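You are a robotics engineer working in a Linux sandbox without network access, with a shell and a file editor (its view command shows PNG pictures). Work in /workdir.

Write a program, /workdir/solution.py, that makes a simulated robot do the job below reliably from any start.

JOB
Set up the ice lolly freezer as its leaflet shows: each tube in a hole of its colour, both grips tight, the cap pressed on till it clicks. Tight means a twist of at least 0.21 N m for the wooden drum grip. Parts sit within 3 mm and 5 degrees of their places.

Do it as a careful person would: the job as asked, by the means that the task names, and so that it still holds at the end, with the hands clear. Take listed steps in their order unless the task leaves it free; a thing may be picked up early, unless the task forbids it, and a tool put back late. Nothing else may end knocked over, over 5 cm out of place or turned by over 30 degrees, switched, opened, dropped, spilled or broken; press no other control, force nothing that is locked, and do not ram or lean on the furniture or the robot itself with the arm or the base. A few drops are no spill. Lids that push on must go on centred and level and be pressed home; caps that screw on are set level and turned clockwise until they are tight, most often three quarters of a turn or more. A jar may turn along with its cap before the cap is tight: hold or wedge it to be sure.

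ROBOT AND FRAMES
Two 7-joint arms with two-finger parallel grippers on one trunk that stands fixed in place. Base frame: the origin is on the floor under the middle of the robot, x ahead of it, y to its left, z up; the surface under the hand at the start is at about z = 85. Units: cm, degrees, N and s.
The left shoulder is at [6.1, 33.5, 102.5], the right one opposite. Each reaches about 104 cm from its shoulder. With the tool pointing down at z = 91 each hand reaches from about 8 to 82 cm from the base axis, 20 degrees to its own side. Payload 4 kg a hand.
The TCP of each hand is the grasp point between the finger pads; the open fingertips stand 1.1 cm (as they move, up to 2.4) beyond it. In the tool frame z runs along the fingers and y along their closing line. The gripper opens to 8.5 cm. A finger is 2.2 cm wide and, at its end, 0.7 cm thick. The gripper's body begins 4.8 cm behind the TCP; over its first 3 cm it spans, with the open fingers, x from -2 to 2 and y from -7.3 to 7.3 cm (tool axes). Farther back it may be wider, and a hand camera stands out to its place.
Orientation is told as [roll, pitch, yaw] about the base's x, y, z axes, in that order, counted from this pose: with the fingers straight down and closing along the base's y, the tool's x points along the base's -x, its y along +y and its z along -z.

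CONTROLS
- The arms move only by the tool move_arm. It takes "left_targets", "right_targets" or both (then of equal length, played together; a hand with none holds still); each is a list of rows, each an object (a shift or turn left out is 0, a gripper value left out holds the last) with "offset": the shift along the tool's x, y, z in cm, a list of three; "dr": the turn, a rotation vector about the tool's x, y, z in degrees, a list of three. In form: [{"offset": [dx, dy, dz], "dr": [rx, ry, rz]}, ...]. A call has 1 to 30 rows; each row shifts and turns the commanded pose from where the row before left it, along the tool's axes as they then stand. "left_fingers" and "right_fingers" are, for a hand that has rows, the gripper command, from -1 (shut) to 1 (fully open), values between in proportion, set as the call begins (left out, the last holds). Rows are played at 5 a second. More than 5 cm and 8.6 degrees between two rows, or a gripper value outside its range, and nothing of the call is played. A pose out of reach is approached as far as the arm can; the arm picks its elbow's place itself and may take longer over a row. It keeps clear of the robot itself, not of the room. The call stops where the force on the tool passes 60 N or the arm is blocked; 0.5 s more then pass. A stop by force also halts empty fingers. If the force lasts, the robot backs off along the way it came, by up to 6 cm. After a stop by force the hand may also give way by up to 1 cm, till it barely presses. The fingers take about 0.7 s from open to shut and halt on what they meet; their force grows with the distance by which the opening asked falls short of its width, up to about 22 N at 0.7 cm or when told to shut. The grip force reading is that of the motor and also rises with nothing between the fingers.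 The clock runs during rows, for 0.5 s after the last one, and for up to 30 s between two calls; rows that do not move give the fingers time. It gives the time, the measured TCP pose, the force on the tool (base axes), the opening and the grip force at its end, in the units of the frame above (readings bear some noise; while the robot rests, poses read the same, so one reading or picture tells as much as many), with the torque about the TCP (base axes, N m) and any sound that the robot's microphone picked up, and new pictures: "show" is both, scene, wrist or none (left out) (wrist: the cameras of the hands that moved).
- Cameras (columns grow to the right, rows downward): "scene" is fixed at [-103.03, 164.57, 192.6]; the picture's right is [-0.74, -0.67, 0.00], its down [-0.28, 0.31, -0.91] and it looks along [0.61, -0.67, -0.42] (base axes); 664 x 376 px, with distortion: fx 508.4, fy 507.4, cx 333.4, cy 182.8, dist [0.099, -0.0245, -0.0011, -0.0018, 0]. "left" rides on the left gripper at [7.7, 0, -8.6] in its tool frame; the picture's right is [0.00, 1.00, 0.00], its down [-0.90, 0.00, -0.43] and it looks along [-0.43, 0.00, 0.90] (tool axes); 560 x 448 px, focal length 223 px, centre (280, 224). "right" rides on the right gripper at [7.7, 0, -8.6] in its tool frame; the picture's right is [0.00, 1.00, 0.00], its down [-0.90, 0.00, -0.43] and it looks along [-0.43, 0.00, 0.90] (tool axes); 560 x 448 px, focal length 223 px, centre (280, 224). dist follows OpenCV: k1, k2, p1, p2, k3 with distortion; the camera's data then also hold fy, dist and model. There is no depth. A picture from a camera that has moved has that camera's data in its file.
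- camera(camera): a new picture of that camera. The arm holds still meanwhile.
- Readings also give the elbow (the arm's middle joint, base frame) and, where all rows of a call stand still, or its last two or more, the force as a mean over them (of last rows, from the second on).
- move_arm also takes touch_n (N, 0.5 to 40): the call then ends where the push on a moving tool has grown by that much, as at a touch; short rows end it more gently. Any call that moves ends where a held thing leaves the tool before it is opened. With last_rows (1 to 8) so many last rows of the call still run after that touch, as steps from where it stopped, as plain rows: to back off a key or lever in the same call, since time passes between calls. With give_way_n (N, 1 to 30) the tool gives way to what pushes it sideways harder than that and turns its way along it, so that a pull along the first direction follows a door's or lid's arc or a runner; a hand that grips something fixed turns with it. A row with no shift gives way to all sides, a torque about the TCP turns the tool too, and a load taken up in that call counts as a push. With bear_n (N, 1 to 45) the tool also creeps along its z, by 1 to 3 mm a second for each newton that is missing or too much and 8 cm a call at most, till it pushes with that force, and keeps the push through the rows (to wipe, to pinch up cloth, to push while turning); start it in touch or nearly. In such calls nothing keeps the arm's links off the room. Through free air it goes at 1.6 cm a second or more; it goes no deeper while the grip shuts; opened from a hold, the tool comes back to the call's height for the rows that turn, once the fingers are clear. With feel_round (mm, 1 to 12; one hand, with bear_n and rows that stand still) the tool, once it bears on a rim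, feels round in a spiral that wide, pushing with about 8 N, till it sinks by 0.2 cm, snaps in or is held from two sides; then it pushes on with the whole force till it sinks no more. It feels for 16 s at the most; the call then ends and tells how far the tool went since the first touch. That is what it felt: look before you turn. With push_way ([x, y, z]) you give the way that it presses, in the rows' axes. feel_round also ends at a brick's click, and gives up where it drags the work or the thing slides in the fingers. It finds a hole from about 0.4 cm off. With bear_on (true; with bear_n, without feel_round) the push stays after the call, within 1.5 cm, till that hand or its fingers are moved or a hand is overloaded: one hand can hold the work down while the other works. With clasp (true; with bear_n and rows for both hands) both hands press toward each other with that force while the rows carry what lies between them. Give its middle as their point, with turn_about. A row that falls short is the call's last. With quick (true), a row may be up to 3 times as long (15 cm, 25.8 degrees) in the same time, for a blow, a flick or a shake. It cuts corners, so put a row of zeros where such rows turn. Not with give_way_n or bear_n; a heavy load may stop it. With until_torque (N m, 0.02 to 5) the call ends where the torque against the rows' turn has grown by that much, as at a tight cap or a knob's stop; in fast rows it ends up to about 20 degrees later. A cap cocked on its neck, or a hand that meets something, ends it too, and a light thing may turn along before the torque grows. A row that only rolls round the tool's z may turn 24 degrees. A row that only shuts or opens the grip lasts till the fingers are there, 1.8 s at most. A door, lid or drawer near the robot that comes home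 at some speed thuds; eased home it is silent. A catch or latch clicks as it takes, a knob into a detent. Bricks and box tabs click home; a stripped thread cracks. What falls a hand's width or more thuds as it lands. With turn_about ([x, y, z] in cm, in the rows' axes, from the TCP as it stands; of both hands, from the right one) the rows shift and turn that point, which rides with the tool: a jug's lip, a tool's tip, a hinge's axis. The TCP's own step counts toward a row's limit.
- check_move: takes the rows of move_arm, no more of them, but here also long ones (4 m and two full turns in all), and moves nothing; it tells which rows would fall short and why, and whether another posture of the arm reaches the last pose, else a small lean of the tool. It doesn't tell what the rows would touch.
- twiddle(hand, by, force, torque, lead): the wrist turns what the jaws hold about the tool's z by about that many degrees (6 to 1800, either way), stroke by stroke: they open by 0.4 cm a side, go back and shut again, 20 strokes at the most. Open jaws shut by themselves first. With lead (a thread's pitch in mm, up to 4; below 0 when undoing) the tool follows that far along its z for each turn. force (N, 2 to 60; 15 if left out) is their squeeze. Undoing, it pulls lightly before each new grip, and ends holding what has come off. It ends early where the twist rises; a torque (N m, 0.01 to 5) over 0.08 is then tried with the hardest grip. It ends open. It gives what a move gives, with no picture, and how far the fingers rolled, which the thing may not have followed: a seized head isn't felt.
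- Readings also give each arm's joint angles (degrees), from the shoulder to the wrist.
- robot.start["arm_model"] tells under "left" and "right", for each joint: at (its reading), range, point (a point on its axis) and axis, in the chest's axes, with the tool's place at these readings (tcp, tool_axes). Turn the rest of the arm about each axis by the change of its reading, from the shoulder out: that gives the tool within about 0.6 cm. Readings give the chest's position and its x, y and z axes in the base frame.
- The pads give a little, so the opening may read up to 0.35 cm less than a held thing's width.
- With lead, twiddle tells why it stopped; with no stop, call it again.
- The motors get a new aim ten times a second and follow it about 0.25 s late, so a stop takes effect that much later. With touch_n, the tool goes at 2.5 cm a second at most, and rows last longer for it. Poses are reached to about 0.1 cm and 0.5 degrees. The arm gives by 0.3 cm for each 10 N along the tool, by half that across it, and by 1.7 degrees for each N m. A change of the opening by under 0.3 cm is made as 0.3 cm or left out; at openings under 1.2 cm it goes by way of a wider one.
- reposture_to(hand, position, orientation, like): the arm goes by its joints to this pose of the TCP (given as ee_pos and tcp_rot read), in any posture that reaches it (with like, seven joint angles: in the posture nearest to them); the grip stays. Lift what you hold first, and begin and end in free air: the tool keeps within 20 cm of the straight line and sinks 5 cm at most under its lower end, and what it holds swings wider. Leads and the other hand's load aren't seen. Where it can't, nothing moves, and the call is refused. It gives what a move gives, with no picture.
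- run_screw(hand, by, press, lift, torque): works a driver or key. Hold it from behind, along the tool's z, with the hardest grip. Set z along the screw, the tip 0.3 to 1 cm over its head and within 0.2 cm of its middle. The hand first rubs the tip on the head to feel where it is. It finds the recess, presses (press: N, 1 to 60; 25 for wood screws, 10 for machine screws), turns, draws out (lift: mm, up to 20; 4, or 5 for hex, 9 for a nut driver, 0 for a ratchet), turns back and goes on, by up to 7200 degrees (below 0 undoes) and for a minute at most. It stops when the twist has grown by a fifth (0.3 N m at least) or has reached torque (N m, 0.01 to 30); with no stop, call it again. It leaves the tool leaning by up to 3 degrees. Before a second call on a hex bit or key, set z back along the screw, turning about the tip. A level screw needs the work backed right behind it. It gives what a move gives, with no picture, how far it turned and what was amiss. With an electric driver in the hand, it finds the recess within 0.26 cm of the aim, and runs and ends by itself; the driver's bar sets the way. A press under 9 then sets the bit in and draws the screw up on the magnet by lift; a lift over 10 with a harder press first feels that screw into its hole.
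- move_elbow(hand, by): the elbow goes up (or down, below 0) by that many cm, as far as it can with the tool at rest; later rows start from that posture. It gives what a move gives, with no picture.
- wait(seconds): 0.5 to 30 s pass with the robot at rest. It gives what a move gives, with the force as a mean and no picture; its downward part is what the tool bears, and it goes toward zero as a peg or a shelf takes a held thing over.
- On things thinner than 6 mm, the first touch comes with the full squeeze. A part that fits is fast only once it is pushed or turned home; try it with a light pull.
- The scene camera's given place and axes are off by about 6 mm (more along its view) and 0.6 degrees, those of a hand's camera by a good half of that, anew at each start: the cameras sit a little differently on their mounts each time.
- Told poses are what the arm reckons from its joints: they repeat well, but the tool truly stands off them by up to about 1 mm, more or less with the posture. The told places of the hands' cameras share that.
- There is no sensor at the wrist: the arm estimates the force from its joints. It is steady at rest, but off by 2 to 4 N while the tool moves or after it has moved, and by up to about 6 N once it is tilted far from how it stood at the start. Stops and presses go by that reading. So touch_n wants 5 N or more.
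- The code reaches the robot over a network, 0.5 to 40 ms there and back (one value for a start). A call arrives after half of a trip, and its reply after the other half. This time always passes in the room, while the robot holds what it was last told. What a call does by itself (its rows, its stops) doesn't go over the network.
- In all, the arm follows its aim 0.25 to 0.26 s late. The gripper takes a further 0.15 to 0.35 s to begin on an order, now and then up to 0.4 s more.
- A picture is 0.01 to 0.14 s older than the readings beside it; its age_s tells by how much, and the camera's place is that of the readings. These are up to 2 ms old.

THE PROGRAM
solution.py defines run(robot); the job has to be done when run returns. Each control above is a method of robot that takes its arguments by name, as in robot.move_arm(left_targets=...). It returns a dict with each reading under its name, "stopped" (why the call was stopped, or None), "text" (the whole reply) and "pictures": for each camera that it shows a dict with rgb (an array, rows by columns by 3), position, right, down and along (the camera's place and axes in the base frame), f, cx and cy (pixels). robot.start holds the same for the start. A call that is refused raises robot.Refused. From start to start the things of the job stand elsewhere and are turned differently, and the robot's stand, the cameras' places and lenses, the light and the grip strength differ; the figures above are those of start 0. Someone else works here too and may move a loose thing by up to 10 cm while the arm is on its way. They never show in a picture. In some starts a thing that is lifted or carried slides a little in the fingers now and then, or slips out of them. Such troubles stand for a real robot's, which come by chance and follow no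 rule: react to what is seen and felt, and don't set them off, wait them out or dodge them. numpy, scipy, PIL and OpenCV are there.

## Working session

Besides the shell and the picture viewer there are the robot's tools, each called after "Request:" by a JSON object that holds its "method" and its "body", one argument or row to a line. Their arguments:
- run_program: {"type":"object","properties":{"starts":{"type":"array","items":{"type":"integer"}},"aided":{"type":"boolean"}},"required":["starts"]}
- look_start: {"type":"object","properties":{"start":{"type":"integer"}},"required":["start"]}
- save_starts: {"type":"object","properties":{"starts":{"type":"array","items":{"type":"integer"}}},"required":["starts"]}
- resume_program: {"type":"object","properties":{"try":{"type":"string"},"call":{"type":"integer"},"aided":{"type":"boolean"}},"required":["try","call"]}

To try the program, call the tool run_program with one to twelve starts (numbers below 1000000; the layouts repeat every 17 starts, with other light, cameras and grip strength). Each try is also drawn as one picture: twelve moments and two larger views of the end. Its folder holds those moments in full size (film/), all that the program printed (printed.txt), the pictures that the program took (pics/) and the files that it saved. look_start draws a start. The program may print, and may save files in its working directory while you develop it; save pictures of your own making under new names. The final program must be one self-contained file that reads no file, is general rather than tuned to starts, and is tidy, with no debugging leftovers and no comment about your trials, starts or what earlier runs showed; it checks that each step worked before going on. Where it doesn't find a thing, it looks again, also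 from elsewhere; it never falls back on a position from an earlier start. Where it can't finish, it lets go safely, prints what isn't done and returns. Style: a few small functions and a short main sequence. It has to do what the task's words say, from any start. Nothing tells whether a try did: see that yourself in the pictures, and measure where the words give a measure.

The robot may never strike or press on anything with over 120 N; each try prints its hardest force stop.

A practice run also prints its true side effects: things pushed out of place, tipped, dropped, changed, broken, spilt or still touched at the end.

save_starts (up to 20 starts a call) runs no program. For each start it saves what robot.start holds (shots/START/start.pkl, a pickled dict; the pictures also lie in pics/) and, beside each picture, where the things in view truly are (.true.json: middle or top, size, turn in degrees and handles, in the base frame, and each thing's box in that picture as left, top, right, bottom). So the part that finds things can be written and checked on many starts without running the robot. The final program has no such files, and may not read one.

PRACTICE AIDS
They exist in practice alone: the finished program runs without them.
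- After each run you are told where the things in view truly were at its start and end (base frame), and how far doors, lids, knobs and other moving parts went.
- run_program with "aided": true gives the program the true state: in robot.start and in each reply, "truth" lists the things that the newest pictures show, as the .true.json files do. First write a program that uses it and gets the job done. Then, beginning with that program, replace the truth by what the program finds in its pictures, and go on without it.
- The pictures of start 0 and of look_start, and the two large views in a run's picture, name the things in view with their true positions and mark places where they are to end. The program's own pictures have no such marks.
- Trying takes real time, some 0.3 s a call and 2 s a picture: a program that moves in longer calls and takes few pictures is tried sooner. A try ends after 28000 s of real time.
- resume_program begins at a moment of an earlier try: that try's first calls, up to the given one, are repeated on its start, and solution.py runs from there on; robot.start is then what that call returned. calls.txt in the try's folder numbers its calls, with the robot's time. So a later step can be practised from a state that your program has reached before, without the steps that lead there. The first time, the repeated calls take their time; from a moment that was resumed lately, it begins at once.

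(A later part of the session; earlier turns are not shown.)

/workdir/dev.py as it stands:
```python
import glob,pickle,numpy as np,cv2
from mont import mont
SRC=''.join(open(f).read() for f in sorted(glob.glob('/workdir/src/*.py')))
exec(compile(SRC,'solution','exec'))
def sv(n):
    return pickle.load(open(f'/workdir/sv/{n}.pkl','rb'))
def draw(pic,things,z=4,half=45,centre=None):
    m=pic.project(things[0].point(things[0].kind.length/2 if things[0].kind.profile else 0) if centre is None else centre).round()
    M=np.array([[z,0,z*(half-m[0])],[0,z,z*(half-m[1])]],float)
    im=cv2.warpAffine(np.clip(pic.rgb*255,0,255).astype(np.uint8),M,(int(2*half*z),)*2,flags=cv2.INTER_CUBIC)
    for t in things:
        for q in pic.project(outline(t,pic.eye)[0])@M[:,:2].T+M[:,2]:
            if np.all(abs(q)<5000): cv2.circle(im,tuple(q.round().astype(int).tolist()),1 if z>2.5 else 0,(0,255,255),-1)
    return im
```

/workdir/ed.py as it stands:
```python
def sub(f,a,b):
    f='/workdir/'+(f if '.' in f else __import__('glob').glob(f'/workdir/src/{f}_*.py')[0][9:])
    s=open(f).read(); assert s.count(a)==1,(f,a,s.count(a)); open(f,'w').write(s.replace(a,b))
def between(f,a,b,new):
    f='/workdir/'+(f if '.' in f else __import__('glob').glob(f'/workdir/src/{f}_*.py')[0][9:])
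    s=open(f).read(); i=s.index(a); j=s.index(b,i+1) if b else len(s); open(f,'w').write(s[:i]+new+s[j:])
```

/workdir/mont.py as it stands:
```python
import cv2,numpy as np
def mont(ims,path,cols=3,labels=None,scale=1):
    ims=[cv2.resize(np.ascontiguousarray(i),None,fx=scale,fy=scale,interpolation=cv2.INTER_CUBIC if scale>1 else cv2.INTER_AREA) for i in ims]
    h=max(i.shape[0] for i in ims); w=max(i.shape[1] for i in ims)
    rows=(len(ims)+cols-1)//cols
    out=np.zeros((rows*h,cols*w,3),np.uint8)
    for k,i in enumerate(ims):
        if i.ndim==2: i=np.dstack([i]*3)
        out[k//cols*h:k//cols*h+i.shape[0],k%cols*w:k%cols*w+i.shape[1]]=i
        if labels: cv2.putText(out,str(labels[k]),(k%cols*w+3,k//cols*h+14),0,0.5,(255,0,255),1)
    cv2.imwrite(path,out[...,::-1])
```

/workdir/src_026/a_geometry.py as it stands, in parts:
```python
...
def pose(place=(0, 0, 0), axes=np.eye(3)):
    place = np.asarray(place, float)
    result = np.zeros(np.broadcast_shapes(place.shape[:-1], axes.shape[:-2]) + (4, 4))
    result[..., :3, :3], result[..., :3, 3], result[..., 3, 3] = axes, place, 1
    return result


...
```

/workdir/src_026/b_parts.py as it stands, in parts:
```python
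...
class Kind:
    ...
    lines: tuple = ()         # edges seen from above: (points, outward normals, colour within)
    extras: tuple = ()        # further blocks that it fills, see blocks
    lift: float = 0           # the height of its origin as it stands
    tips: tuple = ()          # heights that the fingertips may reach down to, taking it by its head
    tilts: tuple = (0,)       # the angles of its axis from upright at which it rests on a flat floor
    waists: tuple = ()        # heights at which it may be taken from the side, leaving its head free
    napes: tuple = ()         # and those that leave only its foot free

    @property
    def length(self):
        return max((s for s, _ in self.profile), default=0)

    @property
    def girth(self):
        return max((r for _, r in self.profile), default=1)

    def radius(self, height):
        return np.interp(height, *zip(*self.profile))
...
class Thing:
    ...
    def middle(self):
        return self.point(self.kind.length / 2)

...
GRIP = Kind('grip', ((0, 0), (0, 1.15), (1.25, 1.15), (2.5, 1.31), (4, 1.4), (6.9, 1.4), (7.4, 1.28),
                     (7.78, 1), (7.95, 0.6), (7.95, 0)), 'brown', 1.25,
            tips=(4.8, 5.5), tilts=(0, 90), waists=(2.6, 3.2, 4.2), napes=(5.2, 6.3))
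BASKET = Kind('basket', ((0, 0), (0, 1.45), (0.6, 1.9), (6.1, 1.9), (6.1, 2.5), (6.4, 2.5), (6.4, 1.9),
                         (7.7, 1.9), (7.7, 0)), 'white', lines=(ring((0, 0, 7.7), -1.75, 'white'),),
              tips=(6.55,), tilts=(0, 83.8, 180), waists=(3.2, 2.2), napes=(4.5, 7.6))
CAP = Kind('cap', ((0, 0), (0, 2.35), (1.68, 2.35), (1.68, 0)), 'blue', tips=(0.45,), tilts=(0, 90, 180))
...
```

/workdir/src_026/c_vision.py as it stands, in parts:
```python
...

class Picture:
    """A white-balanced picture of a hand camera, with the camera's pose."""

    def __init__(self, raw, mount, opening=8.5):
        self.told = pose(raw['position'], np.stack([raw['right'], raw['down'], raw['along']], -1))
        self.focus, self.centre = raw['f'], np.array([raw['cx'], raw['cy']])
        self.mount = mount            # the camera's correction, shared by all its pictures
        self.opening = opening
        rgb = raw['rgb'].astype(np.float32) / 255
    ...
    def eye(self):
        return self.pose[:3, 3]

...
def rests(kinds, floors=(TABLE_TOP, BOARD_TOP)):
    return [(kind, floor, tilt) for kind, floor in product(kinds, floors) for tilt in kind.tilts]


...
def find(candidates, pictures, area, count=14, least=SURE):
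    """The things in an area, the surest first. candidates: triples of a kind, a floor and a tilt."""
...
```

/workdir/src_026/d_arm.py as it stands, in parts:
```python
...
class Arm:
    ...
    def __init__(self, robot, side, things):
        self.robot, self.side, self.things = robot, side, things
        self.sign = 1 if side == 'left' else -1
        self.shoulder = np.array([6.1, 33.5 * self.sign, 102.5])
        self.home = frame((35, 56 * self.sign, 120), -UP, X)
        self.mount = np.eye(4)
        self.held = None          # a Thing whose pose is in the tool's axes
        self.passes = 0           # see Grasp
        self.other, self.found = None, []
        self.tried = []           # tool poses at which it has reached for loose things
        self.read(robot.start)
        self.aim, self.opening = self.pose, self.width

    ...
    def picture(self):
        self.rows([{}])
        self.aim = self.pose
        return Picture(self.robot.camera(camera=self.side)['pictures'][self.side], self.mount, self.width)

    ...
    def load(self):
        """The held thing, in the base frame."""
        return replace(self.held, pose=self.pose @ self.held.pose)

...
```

View /workdir/runs/027_start140/film.png

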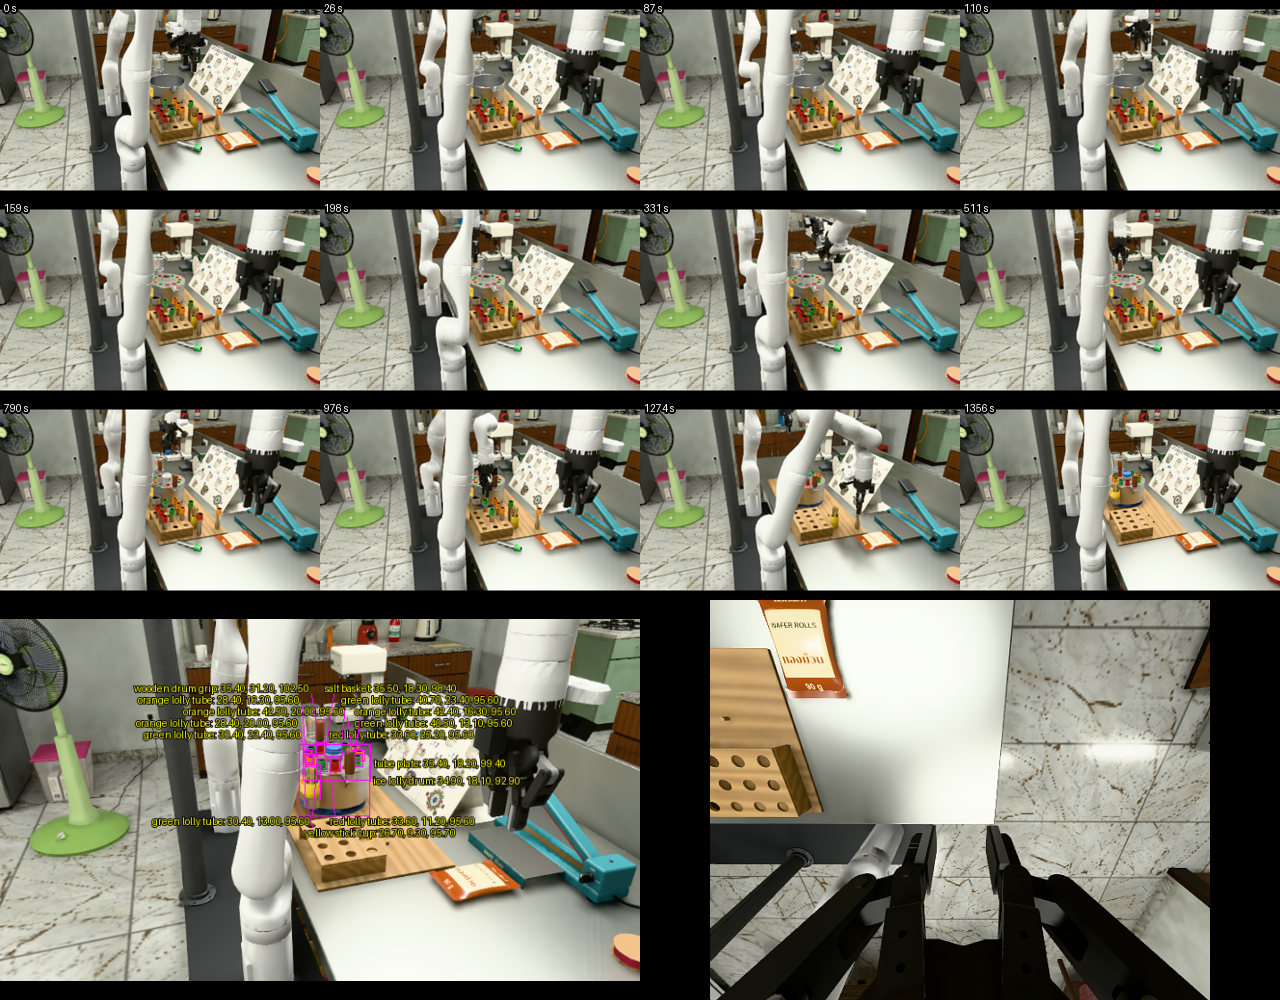

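```bash
cd /workdir; export OMP_NUM_THREADS=1; cat runs/027_start140/pics/752_left.json | head -c 500; echo; cat > endf.py <<'E'
"""the last hand picture from high over the plate, for runs without hooks"""
import sys,glob,json,cv2,numpy as np
from mont import mont
ims=[];labs=[]
for run in sys.argv[1:]:
    fs=sorted(glob.glob(f'runs/{run}/pics/*_left.json'),key=lambda f:int(f.split('/')[-1].split('_')[0]))
    for f in fs[::-1]:
        d=json.load(open(f))
        if abs(d['position'][2]-118.4)<0.5 and d['along'][2]<-0.85: break
    im=cv2.imread(f[:-4]+'png')[...,::-1]
    ims.append(np.ascontiguousarray(im[100:380,140:420])); labs.append(run.split('start')[1]+' '+f.split('/')[-1][:4])
mont(ims,'/workdir/v/a.png',cols=4,labels=labs)
E
python endf.py $(ls runs | grep 027_)
```

```text
{"position": [31.96, 14.64, 117.75], "right": [0.7037, -0.7105, 0.002], "down": [-0.6418, -0.6344, 0.4309], "along": [-0.305, -0.3044, -0.9024], "f": 222.9, "cx": 280.0, "cy": 224.0, "age_s": 0.043}
```

View /workdir/v/a.png

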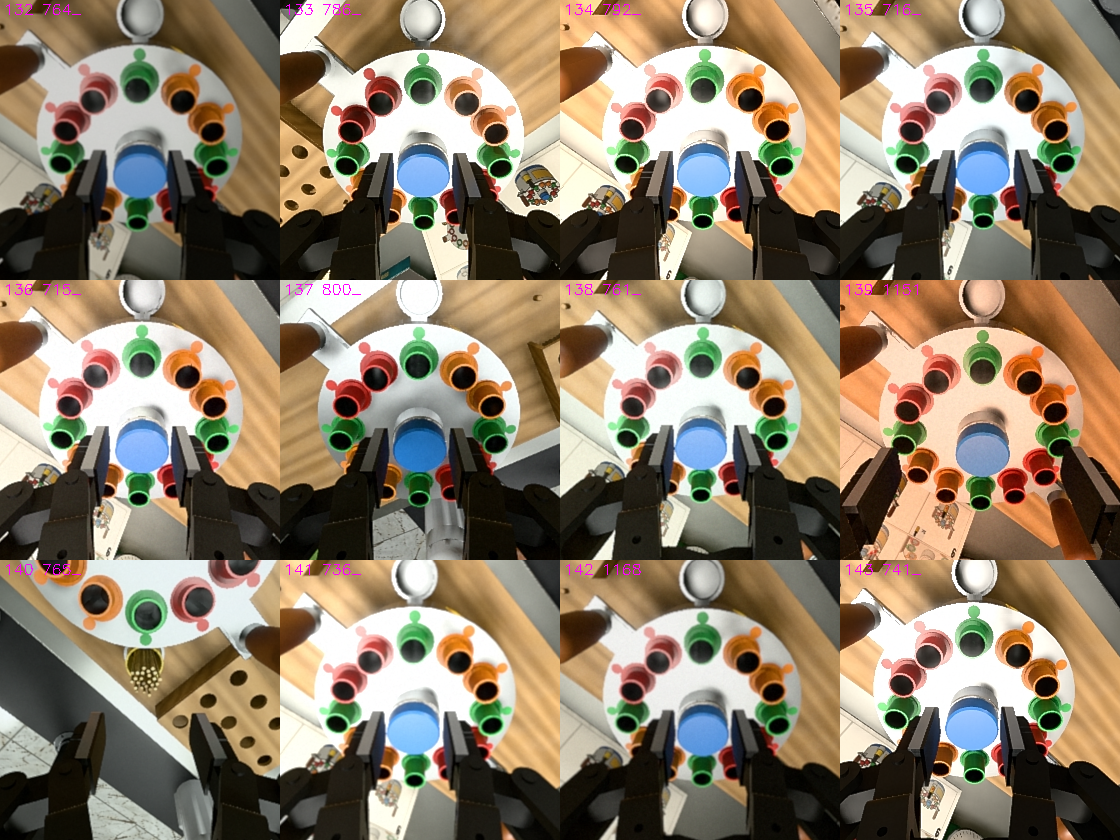

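```bash
cd /workdir; export OMP_NUM_THREADS=1; cat > b6.py <<'E'
from dev import *
import json
np.set_printoptions(precision=2,suppress=True,linewidth=200)
def raws(run):
    fs=sorted(glob.glob(f'runs/{run}/pics/*t.json'),key=lambda f:int(f.split('/')[-1].split('_')[0]))
    for f in fs:
        d=json.load(open(f)); d['file']=f; d['n']=int(f.split('/')[-1].split('_')[0]); d['side']=f.split('_')[-1][:-5]
        for k in ('position','right','down','along'): d[k]=np.array(d[k])
        yield d
def load(d): d['rgb']=cv2.imread(d['file'][:-4]+'png')[...,::-1].copy(); return d
if __name__=='__main__':
    R=[d for d in raws('027_start139') if d['side']=='left' and d['position'][1]>52]
    for d in R: print(d['n'],d['position'],end=' | ')
    sel=[d for d in R if d['position'][2]<115][:4]
    ims=[];labs=[]
    for d in sel:
        p=Picture(load(d),np.eye(4)); ims+= [cv2.resize(d['rgb'],None,fx=.55,fy=.55),cv2.resize((p.rgb*255).clip(0,255).astype(np.uint8),None,fx=.55,fy=.55)]; labs+=[str(d['n']),'balanced']
    d=[d for d in raws('027_start140') if d['side']=='left' and abs(d['position'][2]-118.4)<0.5][-2]
    ims.append(cv2.resize(load(d)['rgb'],None,fx=.55,fy=.55)); labs.append('140')
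    mont(ims,'/workdir/v/a.png',cols=4,labels=labs)
E
python b6.py
```

```text
17 [ 29.78  60.14 124.1 ] | 22 [ 49.84  59.87 124.  ] | 34 [ 49.41  57.16 117.5 ] | 37 [ 58.35  56.84 109.82] | 47 [ 45.07  64.93 109.88] | 54 [ 52.63  64.51 112.3 ] | 57 [ 44.88  65.64 111.65] | 91 [ 49.65  64.78 109.79] | 94 [ 49.59  64.77 101.21] | 188 [ 33.75  60.31 123.93] | 192 [ 53.98  60.35 123.86] | 321 [ 35.77  70.67 109.69] | 324 [ 35.97  71.24 101.21] | 349 [ 29.09  57.64 124.01] | 353 [ 49.01  57.68 124.04] | 365 [ 39.95  62.25 110.02] | 368 [ 28.24  60.03 110.  ] | 371 [ 28.08  72.3  109.89] | 440 [ 31.31  60.92 124.08] | 444 [ 29.82  81.85 123.86] | 447 [ 46.9   79.83 123.46] | 450 [ 51.34  60.96 124.07] | 572 [ 34.85  58.74 124.08] | 576 [ 34.86  82.74 124.04] | 579 [ 50.12  78.02 123.42] | 583 [ 54.82  58.87 124.09] | 670 [ 28.35  57.32 108.41] | 673 [ 28.44  57.99 100.05] | 1086 [ 32.99  55.22 123.98] | 1090 [ 53.05  55.15 123.95] | 
```

View /workdir/v/a.png

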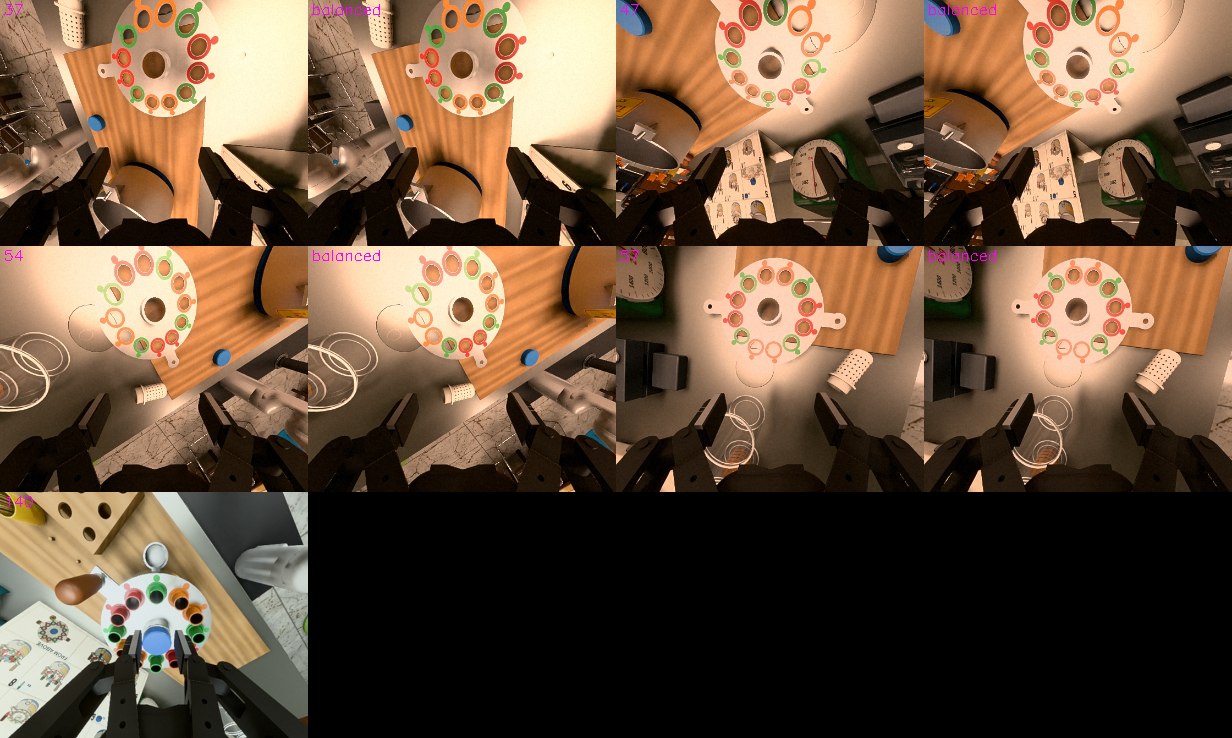

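```bash
cd /workdir; export OMP_NUM_THREADS=1; cat > b7.py <<'E'
from b6 import *
import re
def cast(rgb,rounds=4):
    rgb=rgb.astype(np.float32).reshape(-1,3)/255; top=rgb.max(-1); px=rgb[(top>0.27)&(top<0.96)]; g=np.ones(3)
    for lim in (0.5,0.65,0.75,0.8)[:rounds]:
        q=px/g; k=px[q.min(-1)>lim*q.max(-1)]
        if len(k)>500: g=np.median(k/k.mean(1,keepdims=True),0)
    return g
if __name__=='__main__':
    seen={}
    for d in glob.glob('runs/0*_start*'):
        n=int(d.split('start')[1]); fs=sorted(glob.glob(d+'/pics/*_left.png'),key=lambda f:int(f.split('/')[-1].split('_')[0]))
        if len(fs)>12 and n not in seen:
            G=np.array([cast(cv2.imread(f)[::2,::2,::-1]) for f in fs[1:12]]); m=np.median(G,0); seen[n]=(m[2]/m[0],d[5:8])
    print(len(seen),[(n,r,round(float(v),2)) for n,(v,r) in sorted(seen.items(),key=lambda kv:kv[1])])
E
python b7.py; ls shots | wc -l; du -sh runs shots; df -h /workdir | tail -1
```

```text
34 [(139, '027', 0.62), (134, '027', 0.82), (130, '026', 0.82), (126, '026', 0.85), (128, '026', 0.86), (129, '026', 0.87), (127, '026', 0.87), (112, '025', 0.88), (133, '027', 0.88), (108, '025', 0.89), (143, '027', 0.89), (97, '025', 0.9), (124, '026', 0.9), (122, '026', 0.91), (118, '025', 0.91), (136, '027', 0.92), (110, '025', 0.92), (117, '025', 0.92), (142, '027', 0.92), (141, '027', 0.93), (132, '027', 0.94), (125, '026', 0.94), (138, '027', 0.95), (123, '026', 0.95), (120, '026', 0.96), (109, '025', 0.96), (137, '027', 0.97), (135, '027', 0.97), (140, '027', 0.98), (131, '026', 0.98), (121, '026', 0.98), (111, '025', 0.98), (90, '025', 0.99), (116, '025', 1.0)]
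17
6.4G	runs
57M	shots
/dev/vda        252G  8.1G   74G  10% /
```

Request:
{"method": "save_starts", "body": {
  "starts": [200,201,202,203,204,205,206,207,208,209,210,211,212,213,214,215,216,217,218,219]
}}

```text
shots/200: start.pkl, pics/000_scene.true.json, pics/000_right.true.json, pics/000_left.true.json
shots/201: start.pkl, pics/000_scene.true.json, pics/000_right.true.json, pics/000_left.true.json
shots/202: start.pkl, pics/000_scene.true.json, pics/000_right.true.json, pics/000_left.true.json
shots/203: start.pkl, pics/000_scene.true.json, pics/000_right.true.json, pics/000_left.true.json
shots/204: start.pkl, pics/000_scene.true.json, pics/000_right.true.json, pics/000_left.true.json
shots/205: start.pkl, pics/000_scene.true.json, pics/000_right.true.json, pics/000_left.true.json
shots/206: start.pkl, pics/000_scene.true.json, pics/000_right.true.json, pics/000_left.true.json
shots/207: start.pkl, pics/000_scene.true.json, pics/000_right.true.json, pics/000_left.true.json
shots/208: start.pkl, pics/000_scene.true.json, pics/000_right.true.json, pics/000_left.true.json
shots/209: start.pkl, pics/000_scene.true.json, pics/000_right.true.json, pics/000_left.true.json
shots/210: start.pkl, pics/000_scene.true.json, pics/000_right.true.json, pics/000_left.true.json
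shots/211: start.pkl, pics/000_scene.true.json, pics/000_right.true.json, pics/000_left.true.json
shots/212: start.pkl, pics/000_scene.true.json, pics/000_right.true.json, pics/000_left.true.json
shots/213: start.pkl, pics/000_scene.true.json, pics/000_right.true.json, pics/000_left.true.json
shots/214: start.pkl, pics/000_scene.true.json, pics/000_right.true.json, pics/000_left.true.json
shots/215: start.pkl, pics/000_scene.true.json, pics/000_right.true.json, pics/000_left.true.json
shots/216: start.pkl, pics/000_scene.true.json, pics/000_right.true.json, pics/000_left.true.json
shots/217: start.pkl, pics/000_scene.true.json, pics/000_right.true.json, pics/000_left.true.json
shots/218: start.pkl, pics/000_scene.true.json, pics/000_right.true.json, pics/000_left.true.json
shots/219: start.pkl, pics/000_scene.true.json, pics/000_right.true.json, pics/000_left.true.json
```

Request:
{"method": "save_starts", "body": {
  "starts": [220,221,222,223,224,225,226,227,228,229,230,231,232,233,234,235,236,237,238,239]
}}

```text
shots/220: start.pkl, pics/000_scene.true.json, pics/000_right.true.json, pics/000_left.true.json
shots/221: start.pkl, pics/000_scene.true.json, pics/000_right.true.json, pics/000_left.true.json
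shots/222: start.pkl, pics/000_scene.true.json, pics/000_right.true.json, pics/000_left.true.json
shots/223: start.pkl, pics/000_scene.true.json, pics/000_right.true.json, pics/000_left.true.json
shots/224: start.pkl, pics/000_scene.true.json, pics/000_right.true.json, pics/000_left.true.json
shots/225: start.pkl, pics/000_scene.true.json, pics/000_right.true.json, pics/000_left.true.json
shots/226: start.pkl, pics/000_scene.true.json, pics/000_right.true.json, pics/000_left.true.json
shots/227: start.pkl, pics/000_scene.true.json, pics/000_right.true.json, pics/000_left.true.json
shots/228: start.pkl, pics/000_scene.true.json, pics/000_right.true.json, pics/000_left.true.json
shots/229: start.pkl, pics/000_scene.true.json, pics/000_right.true.json, pics/000_left.true.json
shots/230: start.pkl, pics/000_scene.true.json, pics/000_right.true.json, pics/000_left.true.json
shots/231: start.pkl, pics/000_scene.true.json, pics/000_right.true.json, pics/000_left.true.json
shots/232: start.pkl, pics/000_scene.true.json, pics/000_right.true.json, pics/000_left.true.json
shots/233: start.pkl, pics/000_scene.true.json, pics/000_right.true.json, pics/000_left.true.json
shots/234: start.pkl, pics/000_scene.true.json, pics/000_right.true.json, pics/000_left.true.json
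shots/235: start.pkl, pics/000_scene.true.json, pics/000_right.true.json, pics/000_left.true.json
shots/236: start.pkl, pics/000_scene.true.json, pics/000_right.true.json, pics/000_left.true.json
shots/237: start.pkl, pics/000_scene.true.json, pics/000_right.true.json, pics/000_left.true.json
shots/238: start.pkl, pics/000_scene.true.json, pics/000_right.true.json, pics/000_left.true.json
shots/239: start.pkl, pics/000_scene.true.json, pics/000_right.true.json, pics/000_left.true.json
```

Request:
{"method": "save_starts", "body": {
  "starts": [240,241,242,243,244,245,246,247,248,249,250,251,252,253,254,255,256,257,258,259]
}}

```text
shots/240: start.pkl, pics/000_scene.true.json, pics/000_right.true.json, pics/000_left.true.json
shots/241: start.pkl, pics/000_scene.true.json, pics/000_right.true.json, pics/000_left.true.json
shots/242: start.pkl, pics/000_scene.true.json, pics/000_right.true.json, pics/000_left.true.json
shots/243: start.pkl, pics/000_scene.true.json, pics/000_right.true.json, pics/000_left.true.json
shots/244: start.pkl, pics/000_scene.true.json, pics/000_right.true.json, pics/000_left.true.json
shots/245: start.pkl, pics/000_scene.true.json, pics/000_right.true.json, pics/000_left.true.json
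shots/246: start.pkl, pics/000_scene.true.json, pics/000_right.true.json, pics/000_left.true.json
shots/247: start.pkl, pics/000_scene.true.json, pics/000_right.true.json, pics/000_left.true.json
shots/248: start.pkl, pics/000_scene.true.json, pics/000_right.true.json, pics/000_left.true.json
shots/249: start.pkl, pics/000_scene.true.json, pics/000_right.true.json, pics/000_left.true.json
shots/250: start.pkl, pics/000_scene.true.json, pics/000_right.true.json, pics/000_left.true.json
shots/251: start.pkl, pics/000_scene.true.json, pics/000_right.true.json, pics/000_left.true.json
shots/252: start.pkl, pics/000_scene.true.json, pics/000_right.true.json, pics/000_left.true.json
shots/253: start.pkl, pics/000_scene.true.json, pics/000_right.true.json, pics/000_left.true.json
shots/254: start.pkl, pics/000_scene.true.json, pics/000_right.true.json, pics/000_left.true.json
shots/255: start.pkl, pics/000_scene.true.json, pics/000_right.true.json, pics/000_left.true.json
shots/256: start.pkl, pics/000_scene.true.json, pics/000_right.true.json, pics/000_left.true.json
shots/257: start.pkl, pics/000_scene.true.json, pics/000_right.true.json, pics/000_left.true.json
shots/258: start.pkl, pics/000_scene.true.json, pics/000_right.true.json, pics/000_left.true.json
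shots/259: start.pkl, pics/000_scene.true.json, pics/000_right.true.json, pics/000_left.true.json
```

Request:
{"method": "save_starts", "body": {
  "starts": [260,261,262,263,264,265,266,267,268,269,270,271,272,273,274,275,276,277,278,279]
}}

```text
shots/260: start.pkl, pics/000_scene.true.json, pics/000_right.true.json, pics/000_left.true.json
shots/261: start.pkl, pics/000_scene.true.json, pics/000_right.true.json, pics/000_left.true.json
shots/262: start.pkl, pics/000_scene.true.json, pics/000_right.true.json, pics/000_left.true.json
shots/263: start.pkl, pics/000_scene.true.json, pics/000_right.true.json, pics/000_left.true.json
shots/264: start.pkl, pics/000_scene.true.json, pics/000_right.true.json, pics/000_left.true.json
shots/265: start.pkl, pics/000_scene.true.json, pics/000_right.true.json, pics/000_left.true.json
shots/266: start.pkl, pics/000_scene.true.json, pics/000_right.true.json, pics/000_left.true.json
shots/267: start.pkl, pics/000_scene.true.json, pics/000_right.true.json, pics/000_left.true.json
shots/268: start.pkl, pics/000_scene.true.json, pics/000_right.true.json, pics/000_left.true.json
shots/269: start.pkl, pics/000_scene.true.json, pics/000_right.true.json, pics/000_left.true.json
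shots/270: start.pkl, pics/000_scene.true.json, pics/000_right.true.json, pics/000_left.true.json
shots/271: start.pkl, pics/000_scene.true.json, pics/000_right.true.json, pics/000_left.true.json
shots/272: start.pkl, pics/000_scene.true.json, pics/000_right.true.json, pics/000_left.true.json
shots/273: start.pkl, pics/000_scene.true.json, pics/000_right.true.json, pics/000_left.true.json
shots/274: start.pkl, pics/000_scene.true.json, pics/000_right.true.json, pics/000_left.true.json
shots/275: start.pkl, pics/000_scene.true.json, pics/000_right.true.json, pics/000_left.true.json
shots/276: start.pkl, pics/000_scene.true.json, pics/000_right.true.json, pics/000_left.true.json
shots/277: start.pkl, pics/000_scene.true.json, pics/000_right.true.json, pics/000_left.true.json
shots/278: start.pkl, pics/000_scene.true.json, pics/000_right.true.json, pics/000_left.true.json
shots/279: start.pkl, pics/000_scene.true.json, pics/000_right.true.json, pics/000_left.true.json
```

Request:
{"method": "save_starts", "body": {
  "starts": [280,281,282,283,284,285,286,287,288,289,290,291,292,293,294,295,296,297,298,299]
}}

```text
shots/280: start.pkl, pics/000_scene.true.json, pics/000_right.true.json, pics/000_left.true.json
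shots/281: start.pkl, pics/000_scene.true.json, pics/000_right.true.json, pics/000_left.true.json
shots/282: start.pkl, pics/000_scene.true.json, pics/000_right.true.json, pics/000_left.true.json
shots/283: start.pkl, pics/000_scene.true.json, pics/000_right.true.json, pics/000_left.true.json
shots/284: start.pkl, pics/000_scene.true.json, pics/000_right.true.json, pics/000_left.true.json
shots/285: start.pkl, pics/000_scene.true.json, pics/000_right.true.json, pics/000_left.true.json
shots/286: start.pkl, pics/000_scene.true.json, pics/000_right.true.json, pics/000_left.true.json
shots/287: start.pkl, pics/000_scene.true.json, pics/000_right.true.json, pics/000_left.true.json
shots/288: start.pkl, pics/000_scene.true.json, pics/000_right.true.json, pics/000_left.true.json
shots/289: start.pkl, pics/000_scene.true.json, pics/000_right.true.json, pics/000_left.true.json
shots/290: start.pkl, pics/000_scene.true.json, pics/000_right.true.json, pics/000_left.true.json
shots/291: start.pkl, pics/000_scene.true.json, pics/000_right.true.json, pics/000_left.true.json
shots/292: start.pkl, pics/000_scene.true.json, pics/000_right.true.json, pics/000_left.true.json
shots/293: start.pkl, pics/000_scene.true.json, pics/000_right.true.json, pics/000_left.true.json
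shots/294: start.pkl, pics/000_scene.true.json, pics/000_right.true.json, pics/000_left.true.json
shots/295: start.pkl, pics/000_scene.true.json, pics/000_right.true.json, pics/000_left.true.json
shots/296: start.pkl, pics/000_scene.true.json, pics/000_right.true.json, pics/000_left.true.json
shots/297: start.pkl, pics/000_scene.true.json, pics/000_right.true.json, pics/000_left.true.json
shots/298: start.pkl, pics/000_scene.true.json, pics/000_right.true.json, pics/000_left.true.json
shots/299: start.pkl, pics/000_scene.true.json, pics/000_right.true.json, pics/000_left.true.json
```

Request:
{"method": "save_starts", "body": {
  "starts": [300,301,302,303,304,305,306,307,308,309,310,311,312,313,314,315,316,317,318,139]
}}

```text
shots/300: start.pkl, pics/000_scene.true.json, pics/000_right.true.json, pics/000_left.true.json
shots/301: start.pkl, pics/000_scene.true.json, pics/000_right.true.json, pics/000_left.true.json
shots/302: start.pkl, pics/000_scene.true.json, pics/000_right.true.json, pics/000_left.true.json
shots/303: start.pkl, pics/000_scene.true.json, pics/000_right.true.json, pics/000_left.true.json
shots/304: start.pkl, pics/000_scene.true.json, pics/000_right.true.json, pics/000_left.true.json
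shots/305: start.pkl, pics/000_scene.true.json, pics/000_right.true.json, pics/000_left.true.json
shots/306: start.pkl, pics/000_scene.true.json, pics/000_right.true.json, pics/000_left.true.json
shots/307: start.pkl, pics/000_scene.true.json, pics/000_right.true.json, pics/000_left.true.json
shots/308: start.pkl, pics/000_scene.true.json, pics/000_right.true.json, pics/000_left.true.json
shots/309: start.pkl, pics/000_scene.true.json, pics/000_right.true.json, pics/000_left.true.json
shots/310: start.pkl, pics/000_scene.true.json, pics/000_right.true.json, pics/000_left.true.json
shots/311: start.pkl, pics/000_scene.true.json, pics/000_right.true.json, pics/000_left.true.json
shots/312: start.pkl, pics/000_scene.true.json, pics/000_right.true.json, pics/000_left.true.json
shots/313: start.pkl, pics/000_scene.true.json, pics/000_right.true.json, pics/000_left.true.json
shots/314: start.pkl, pics/000_scene.true.json, pics/000_right.true.json, pics/000_left.true.json
shots/315: start.pkl, pics/000_scene.true.json, pics/000_right.true.json, pics/000_left.true.json
shots/316: start.pkl, pics/000_scene.true.json, pics/000_right.true.json, pics/000_left.true.json
shots/317: start.pkl, pics/000_scene.true.json, pics/000_right.true.json, pics/000_left.true.json
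shots/318: start.pkl, pics/000_scene.true.json, pics/000_right.true.json, pics/000_left.true.json
shots/139: start.pkl, pics/000_scene.true.json, pics/000_right.true.json, pics/000_left.true.json
```

```bash
cd /workdir; export OMP_NUM_THREADS=1; cat > b8.py <<'E'
from b7 import *
import os
S={}
for n in sorted(int(x) for x in os.listdir('shots')):
    st=pickle.load(open(f'shots/{n}/start.pkl','rb')); r=[]
    for side in ('left','right'):
        im=st['pictures'][side]['rgb']; g=cast(im[:240]); v=im[:240].max(-1)/255
        gr=cv2.cvtColor(im,cv2.COLOR_RGB2GRAY).astype(np.float32); noise=np.median(abs(gr-cv2.medianBlur(gr,3))[:240]*1.0+0)+np.mean(abs(gr-cv2.medianBlur(gr,3))[400:,200:360])
        r.append((g[2]/g[0],g[1]/np.sqrt(g[0]*g[2]),np.median(v),(im[:240].min(-1)>245).mean(),noise))
    S[n]=np.array(r)
pickle.dump(S,open('light.pkl','wb'))
for k,name in enumerate(('b/r','green','median','blown','noise')):
    lo=sorted(S,key=lambda n:S[n][:,k].min()); hi=sorted(S,key=lambda n:-S[n][:,k].max())
    print(name,'low',[(n,round(float(S[n][:,k].min()),2)) for n in lo[:12 if k==0 else 5]],'high',[(n,round(float(S[n][:,k].max()),2)) for n in hi[:5]])
pick=[]
for k,sg,c in ((0,1,8),(0,-1,2),(2,1,4),(3,-1,4),(4,-1,2)):
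    pick+=[n for n in sorted(S,key=lambda n:(sg*S[n][:,k]).min()) if n not in pick][:c]
mont([cv2.resize(pickle.load(open(f'shots/{n}/start.pkl','rb'))['pictures']['left']['rgb'][:330],None,fx=.45,fy=.45,interpolation=cv2.INTER_AREA) for n in pick],'/workdir/v/a.png',cols=5,labels=[str(n) for n in pick])
E
python b8.py
```

```text
b/r low [(290, 0.5), (263, 0.51), (297, 0.52), (1, 0.53), (217, 0.55), (139, 0.61), (315, 0.77), (253, 0.8), (292, 0.82), (271, 0.82), (251, 0.84), (316, 0.84)] high [(288, 1.24), (282, 1.17), (301, 1.16), (295, 1.15), (209, 1.13)]
green low [(216, 0.99), (301, 0.99), (302, 0.99), (209, 1.0), (139, 1.0)] high [(290, 1.11), (217, 1.1), (1, 1.09), (263, 1.08), (297, 1.08)]
median low [(302, 0.45), (311, 0.45), (252, 0.45), (286, 0.46), (200, 0.47)] high [(215, 0.87), (212, 0.86), (263, 0.82), (4, 0.81), (277, 0.8)]
blown low [(0, 0.0), (1, 0.0), (2, 0.0), (3, 0.0), (7, 0.0)] high [(215, 0.2), (281, 0.19), (297, 0.17), (257, 0.16), (287, 0.16)]
noise low [(274, 0.32), (290, 0.32), (291, 0.32), (310, 0.33), (217, 0.33)] high [(255, 6.07), (296, 2.78), (139, 2.59), (251, 2.57), (9, 2.56)]
```

View /workdir/v/a.png

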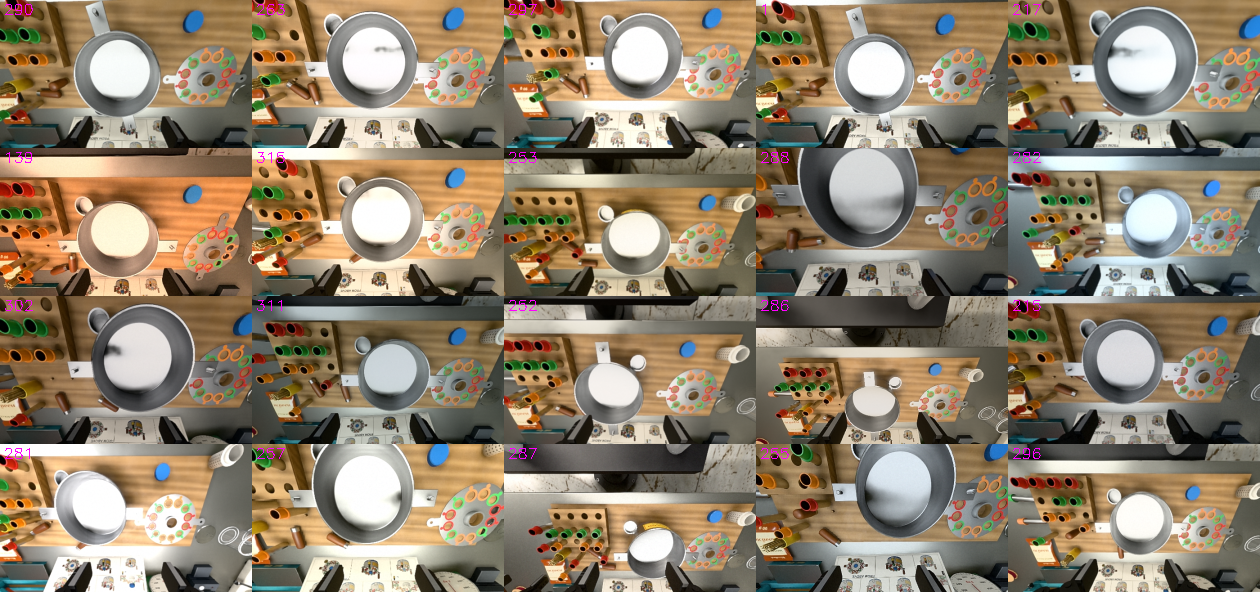

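```bash
cd /workdir; export OMP_NUM_THREADS=1; cat > b9.py <<'E'
from b6 import *
import os
def step(rgb,g,lim=0.75):
    top=rgb.max(-1); q=rgb/g; k=rgb[(top>0.27)&(top<0.96)&(q.min(-1)>lim*q.max(-1))]
    return np.median(k/k.mean(1,keepdims=True),0) if len(k)>125 else g
def pct(rgb,p=80):
    top=rgb.max(-1); px=rgb[(top>0.27)&(top<0.96)]; pur=px.min(1)/px.max(1); k=px[pur>np.percentile(pur,p)]
    return np.median(k/k.mean(1,keepdims=True),0)
f=lambda im: im[::2,::2].astype(np.float32)/255
br=lambda g: g[2]/g[0]
if __name__=='__main__':
    S={}
    for n in sorted(int(x) for x in os.listdir('shots')):
        st=pickle.load(open(f'shots/{n}/start.pkl','rb')); S[n]=[round(float(br(pct(f(st['pictures'][s]['rgb']),70))),2) for s in ('left','right','scene')]
    print('start pictures, lowest',sorted(S.items(),key=lambda kv:min(kv[1][:2]))[:6])
    for run in ('027_start139','027_start134','026_start130','026_start121','027_start135'):
        for side in ('left','right'):
            R=[]
            for d in [d for d in raws(run) if d['side']==side][::2]:
                im=f(load(d)['rgb']); g=np.ones(3); r=[]
                for i in range(4): g=step(im,g); r.append(br(g))
                R.append(r+[br(pct(im,70))])
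            R=np.array(R); print(run,side,len(R),*[f'it{i+1} {np.percentile(R[:,i],(0,10,50,90))}' for i in (0,1,3)],'pct',np.percentile(R[:,4],(0,10,50,90)))
E
python b9.py
```

```text
start pictures, lowest [(139, [0.64, 0.9, 0.89]), (315, [0.82, 0.78, 0.85]), (253, [0.82, 0.98, 0.81]), (271, [0.91, 0.83, 0.93]), (292, [0.92, 0.83, 0.79]), (316, [0.84, 0.9, 0.83])]
027_start139 left 84 it1 [0.82 0.88 1.   1.07] it2 [0.64 0.67 1.   1.11] it4 [0.59 0.61 1.   1.13] pct [0.61 0.63 0.64 0.65]
027_start139 right 44 it1 [0.83 0.87 0.9  0.9 ] it2 [0.82 0.87 0.89 0.9 ] it4 [0.82 0.87 0.89 0.9 ] pct [0.85 0.9  0.91 0.92]
027_start134 left 62 it1 [0.8  0.81 0.82 0.84] it2 [0.79 0.8  0.82 0.83] it4 [0.79 0.8  0.82 0.83] pct [0.82 0.83 0.84 0.85]
027_start134 right 18 it1 [0.89 0.9  0.93 0.93] it2 [0.89 0.9  0.93 0.93] it4 [0.89 0.9  0.93 0.93] pct [0.69 0.93 0.95 0.96]
026_start130 left 60 it1 [0.8  0.82 0.83 0.84] it2 [0.8  0.8  0.82 0.83] it4 [0.8  0.8  0.82 0.83] pct [0.82 0.83 0.84 0.87]
026_start130 right 13 it1 [0.84 0.84 0.86 0.87] it2 [0.84 0.84 0.86 0.87] it4 [0.84 0.84 0.86 0.87] pct [0.87 0.87 0.9  0.9 ]
026_start121 left 66 it1 [0.95 0.96 0.98 0.99] it2 [0.95 0.96 0.98 0.99] it4 [0.95 0.96 0.98 0.99] pct [0.97 0.98 0.99 1.  ]
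026_start121 right 30 it1 [0.98 1.03 1.04 1.05] it2 [0.98 1.03 1.04 1.05] it4 [0.98 1.03 1.04 1.05] pct [0.98 0.99 1.02 1.04]
027_start135 left 60 it1 [0.94 0.96 0.97 0.99] it2 [0.94 0.96 0.97 0.99] it4 [0.94 0.96 0.97 0.99] pct [0.97 0.98 0.99 1.  ]
027_start135 right 11 it1 [0.87 0.88 0.9  0.91] it2 [0.86 0.88 0.89 0.91] it4 [0.86 0.88 0.89 0.91] pct [0.91 0.91 0.92 0.94]
```

```bash
cd /workdir; export OMP_NUM_THREADS=1; cat > b10.py <<'E'
from b6 import *
import inspect
def pics(run,side,upto):
    casts=[]; out={}
    for d in raws(run):
        if d['side']==side and 0<d['n']<=upto:
            out[d['n']]=Picture(load(d),np.eye(4),8.5,casts) if 'casts' in Picture.__init__.__code__.co_varnames else Picture(load(d),np.eye(4),8.5)
    return out
P=pics('027_start139','left',360)
for ns in ([n for n in P if n<33],[n for n in P if 180<n<200],[n for n in P if 340<n<360]):
    F=find(rests([BASKET,CAP,GRIP]),[P[n] for n in ns],[(10,0),(68,78)],least=0.25)
    print(ns,[(t.kind.name,t.middle.round(1).tolist(),round(float(t.score),2)) for t in F])
cv2.imwrite('v/a.png',np.hstack([(P[n].rgb*255).clip(0,255).astype(np.uint8)[...,::-1] for n in (57,321)]))
E
python b10.py; cat > e37.py <<'E'
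from ed import *
between('c','class Picture:','    @property\n    def pose','''def balanced(rgb, casts):
    """A picture with its greys made grey. casts gathers the tint of the palest pixels in one camera's pictures."""
    def tint(pixels):
        return np.median(pixels / pixels.mean(1, keepdims=True), 0)

    def paleness(pixels):
        return pixels.min(1) / pixels.max(1)

    lit = rgb[(rgb.max(-1) > 0.27) & (rgb.max(-1) < 0.96)]
    if len(lit) < 500:
        return rgb
    casts.append(tint(lit[paleness(lit) >= np.percentile(paleness(lit), 70)]))
    cast = np.median(casts, 0)
    grey = lit[paleness(lit / cast) > 0.75]
    return rgb / (tint(grey) if len(grey) > 500 else cast)


class Picture:
    """A white-balanced picture of a hand camera, with the camera's pose."""

    def __init__(self, raw, mount, opening, casts):
        self.told = pose(raw['position'], np.stack([raw['right'], raw['down'], raw['along']], -1))
        self.focus, self.centre = raw['f'], np.array([raw['cx'], raw['cy']])
        self.mount = mount            # the camera's correction, shared by all its pictures
        self.opening = opening
        self.rgb = balanced(raw['rgb'].astype(np.float32) / 255, casts)

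''')
sub('d',"        self.mount = np.eye(4)\n","        self.mount, self.casts = np.eye(4), []\n")
sub('d',"[self.side], self.mount, self.width)","[self.side], self.mount, self.width, self.casts)")
E
python e37.py; awk 'length>120' src/*.py; python b10.py
```

```text
[9, 13, 17, 22, 26, 30] [('cap', [29.7, 44.3, 87.0], 0.77), ('grip', [53.9, 2.8, 87.4], 0.52), ('grip', [51.2, 63.6, 89.6], 0.35), ('basket', [33.0, 66.3, 87.7], 0.34), ('grip', [47.9, 63.6, 89.5], 0.34), ('grip', [47.8, 51.4, 88.9], 0.3), ('grip', [53.2, 51.2, 86.4], 0.28), ('basket', [32.7, 13.4, 89.5], 0.28), ('grip', [59.1, 56.0, 87.2], 0.26), ('basket', [59.6, 21.4, 87.3], 0.26)]
[184, 188, 192, 196] [('cap', [29.7, 44.2, 87.0], 0.77), ('basket', [33.1, 66.3, 87.7], 0.34), ('grip', [41.2, 27.6, 90.0], 0.28)]
[341, 344, 349, 353, 356, 359] [('cap', [29.7, 44.3, 87.0], 0.77), ('basket', [33.1, 66.2, 87.8], 0.36), ('basket', [59.6, 20.3, 87.2], 0.31), ('grip', [41.7, 16.8, 89.3], 0.3), ('grip', [36.9, 9.7, 88.7], 0.27), ('grip', [46.0, 25.3, 88.5], 0.25)]
[9, 13, 17, 22, 26, 30] [('cap', [29.7, 44.3, 87.0], 0.72), ('grip', [53.9, 2.8, 87.4], 0.46), ('grip', [51.2, 63.5, 90.3], 0.34), ('basket', [32.7, 13.4, 89.8], 0.32), ('grip', [51.0, 47.8, 89.9], 0.26), ('basket', [59.6, 25.6, 87.1], 0.26)]
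[184, 188, 192, 196] [('cap', [29.7, 44.2, 87.0], 0.7), ('basket', [33.1, 66.2, 87.7], 0.57), ('grip', [54.0, 3.3, 87.2], 0.26), ('basket', [63.9, 37.7, 90.2], 0.26)]
[341, 344, 349, 353, 356, 359] [('cap', [29.7, 44.3, 87.0], 0.72), ('basket', [59.6, 20.3, 87.2], 0.26), ('grip', [36.9, 9.7, 88.7], 0.26), ('basket', [32.6, 13.5, 89.9], 0.26)]
```

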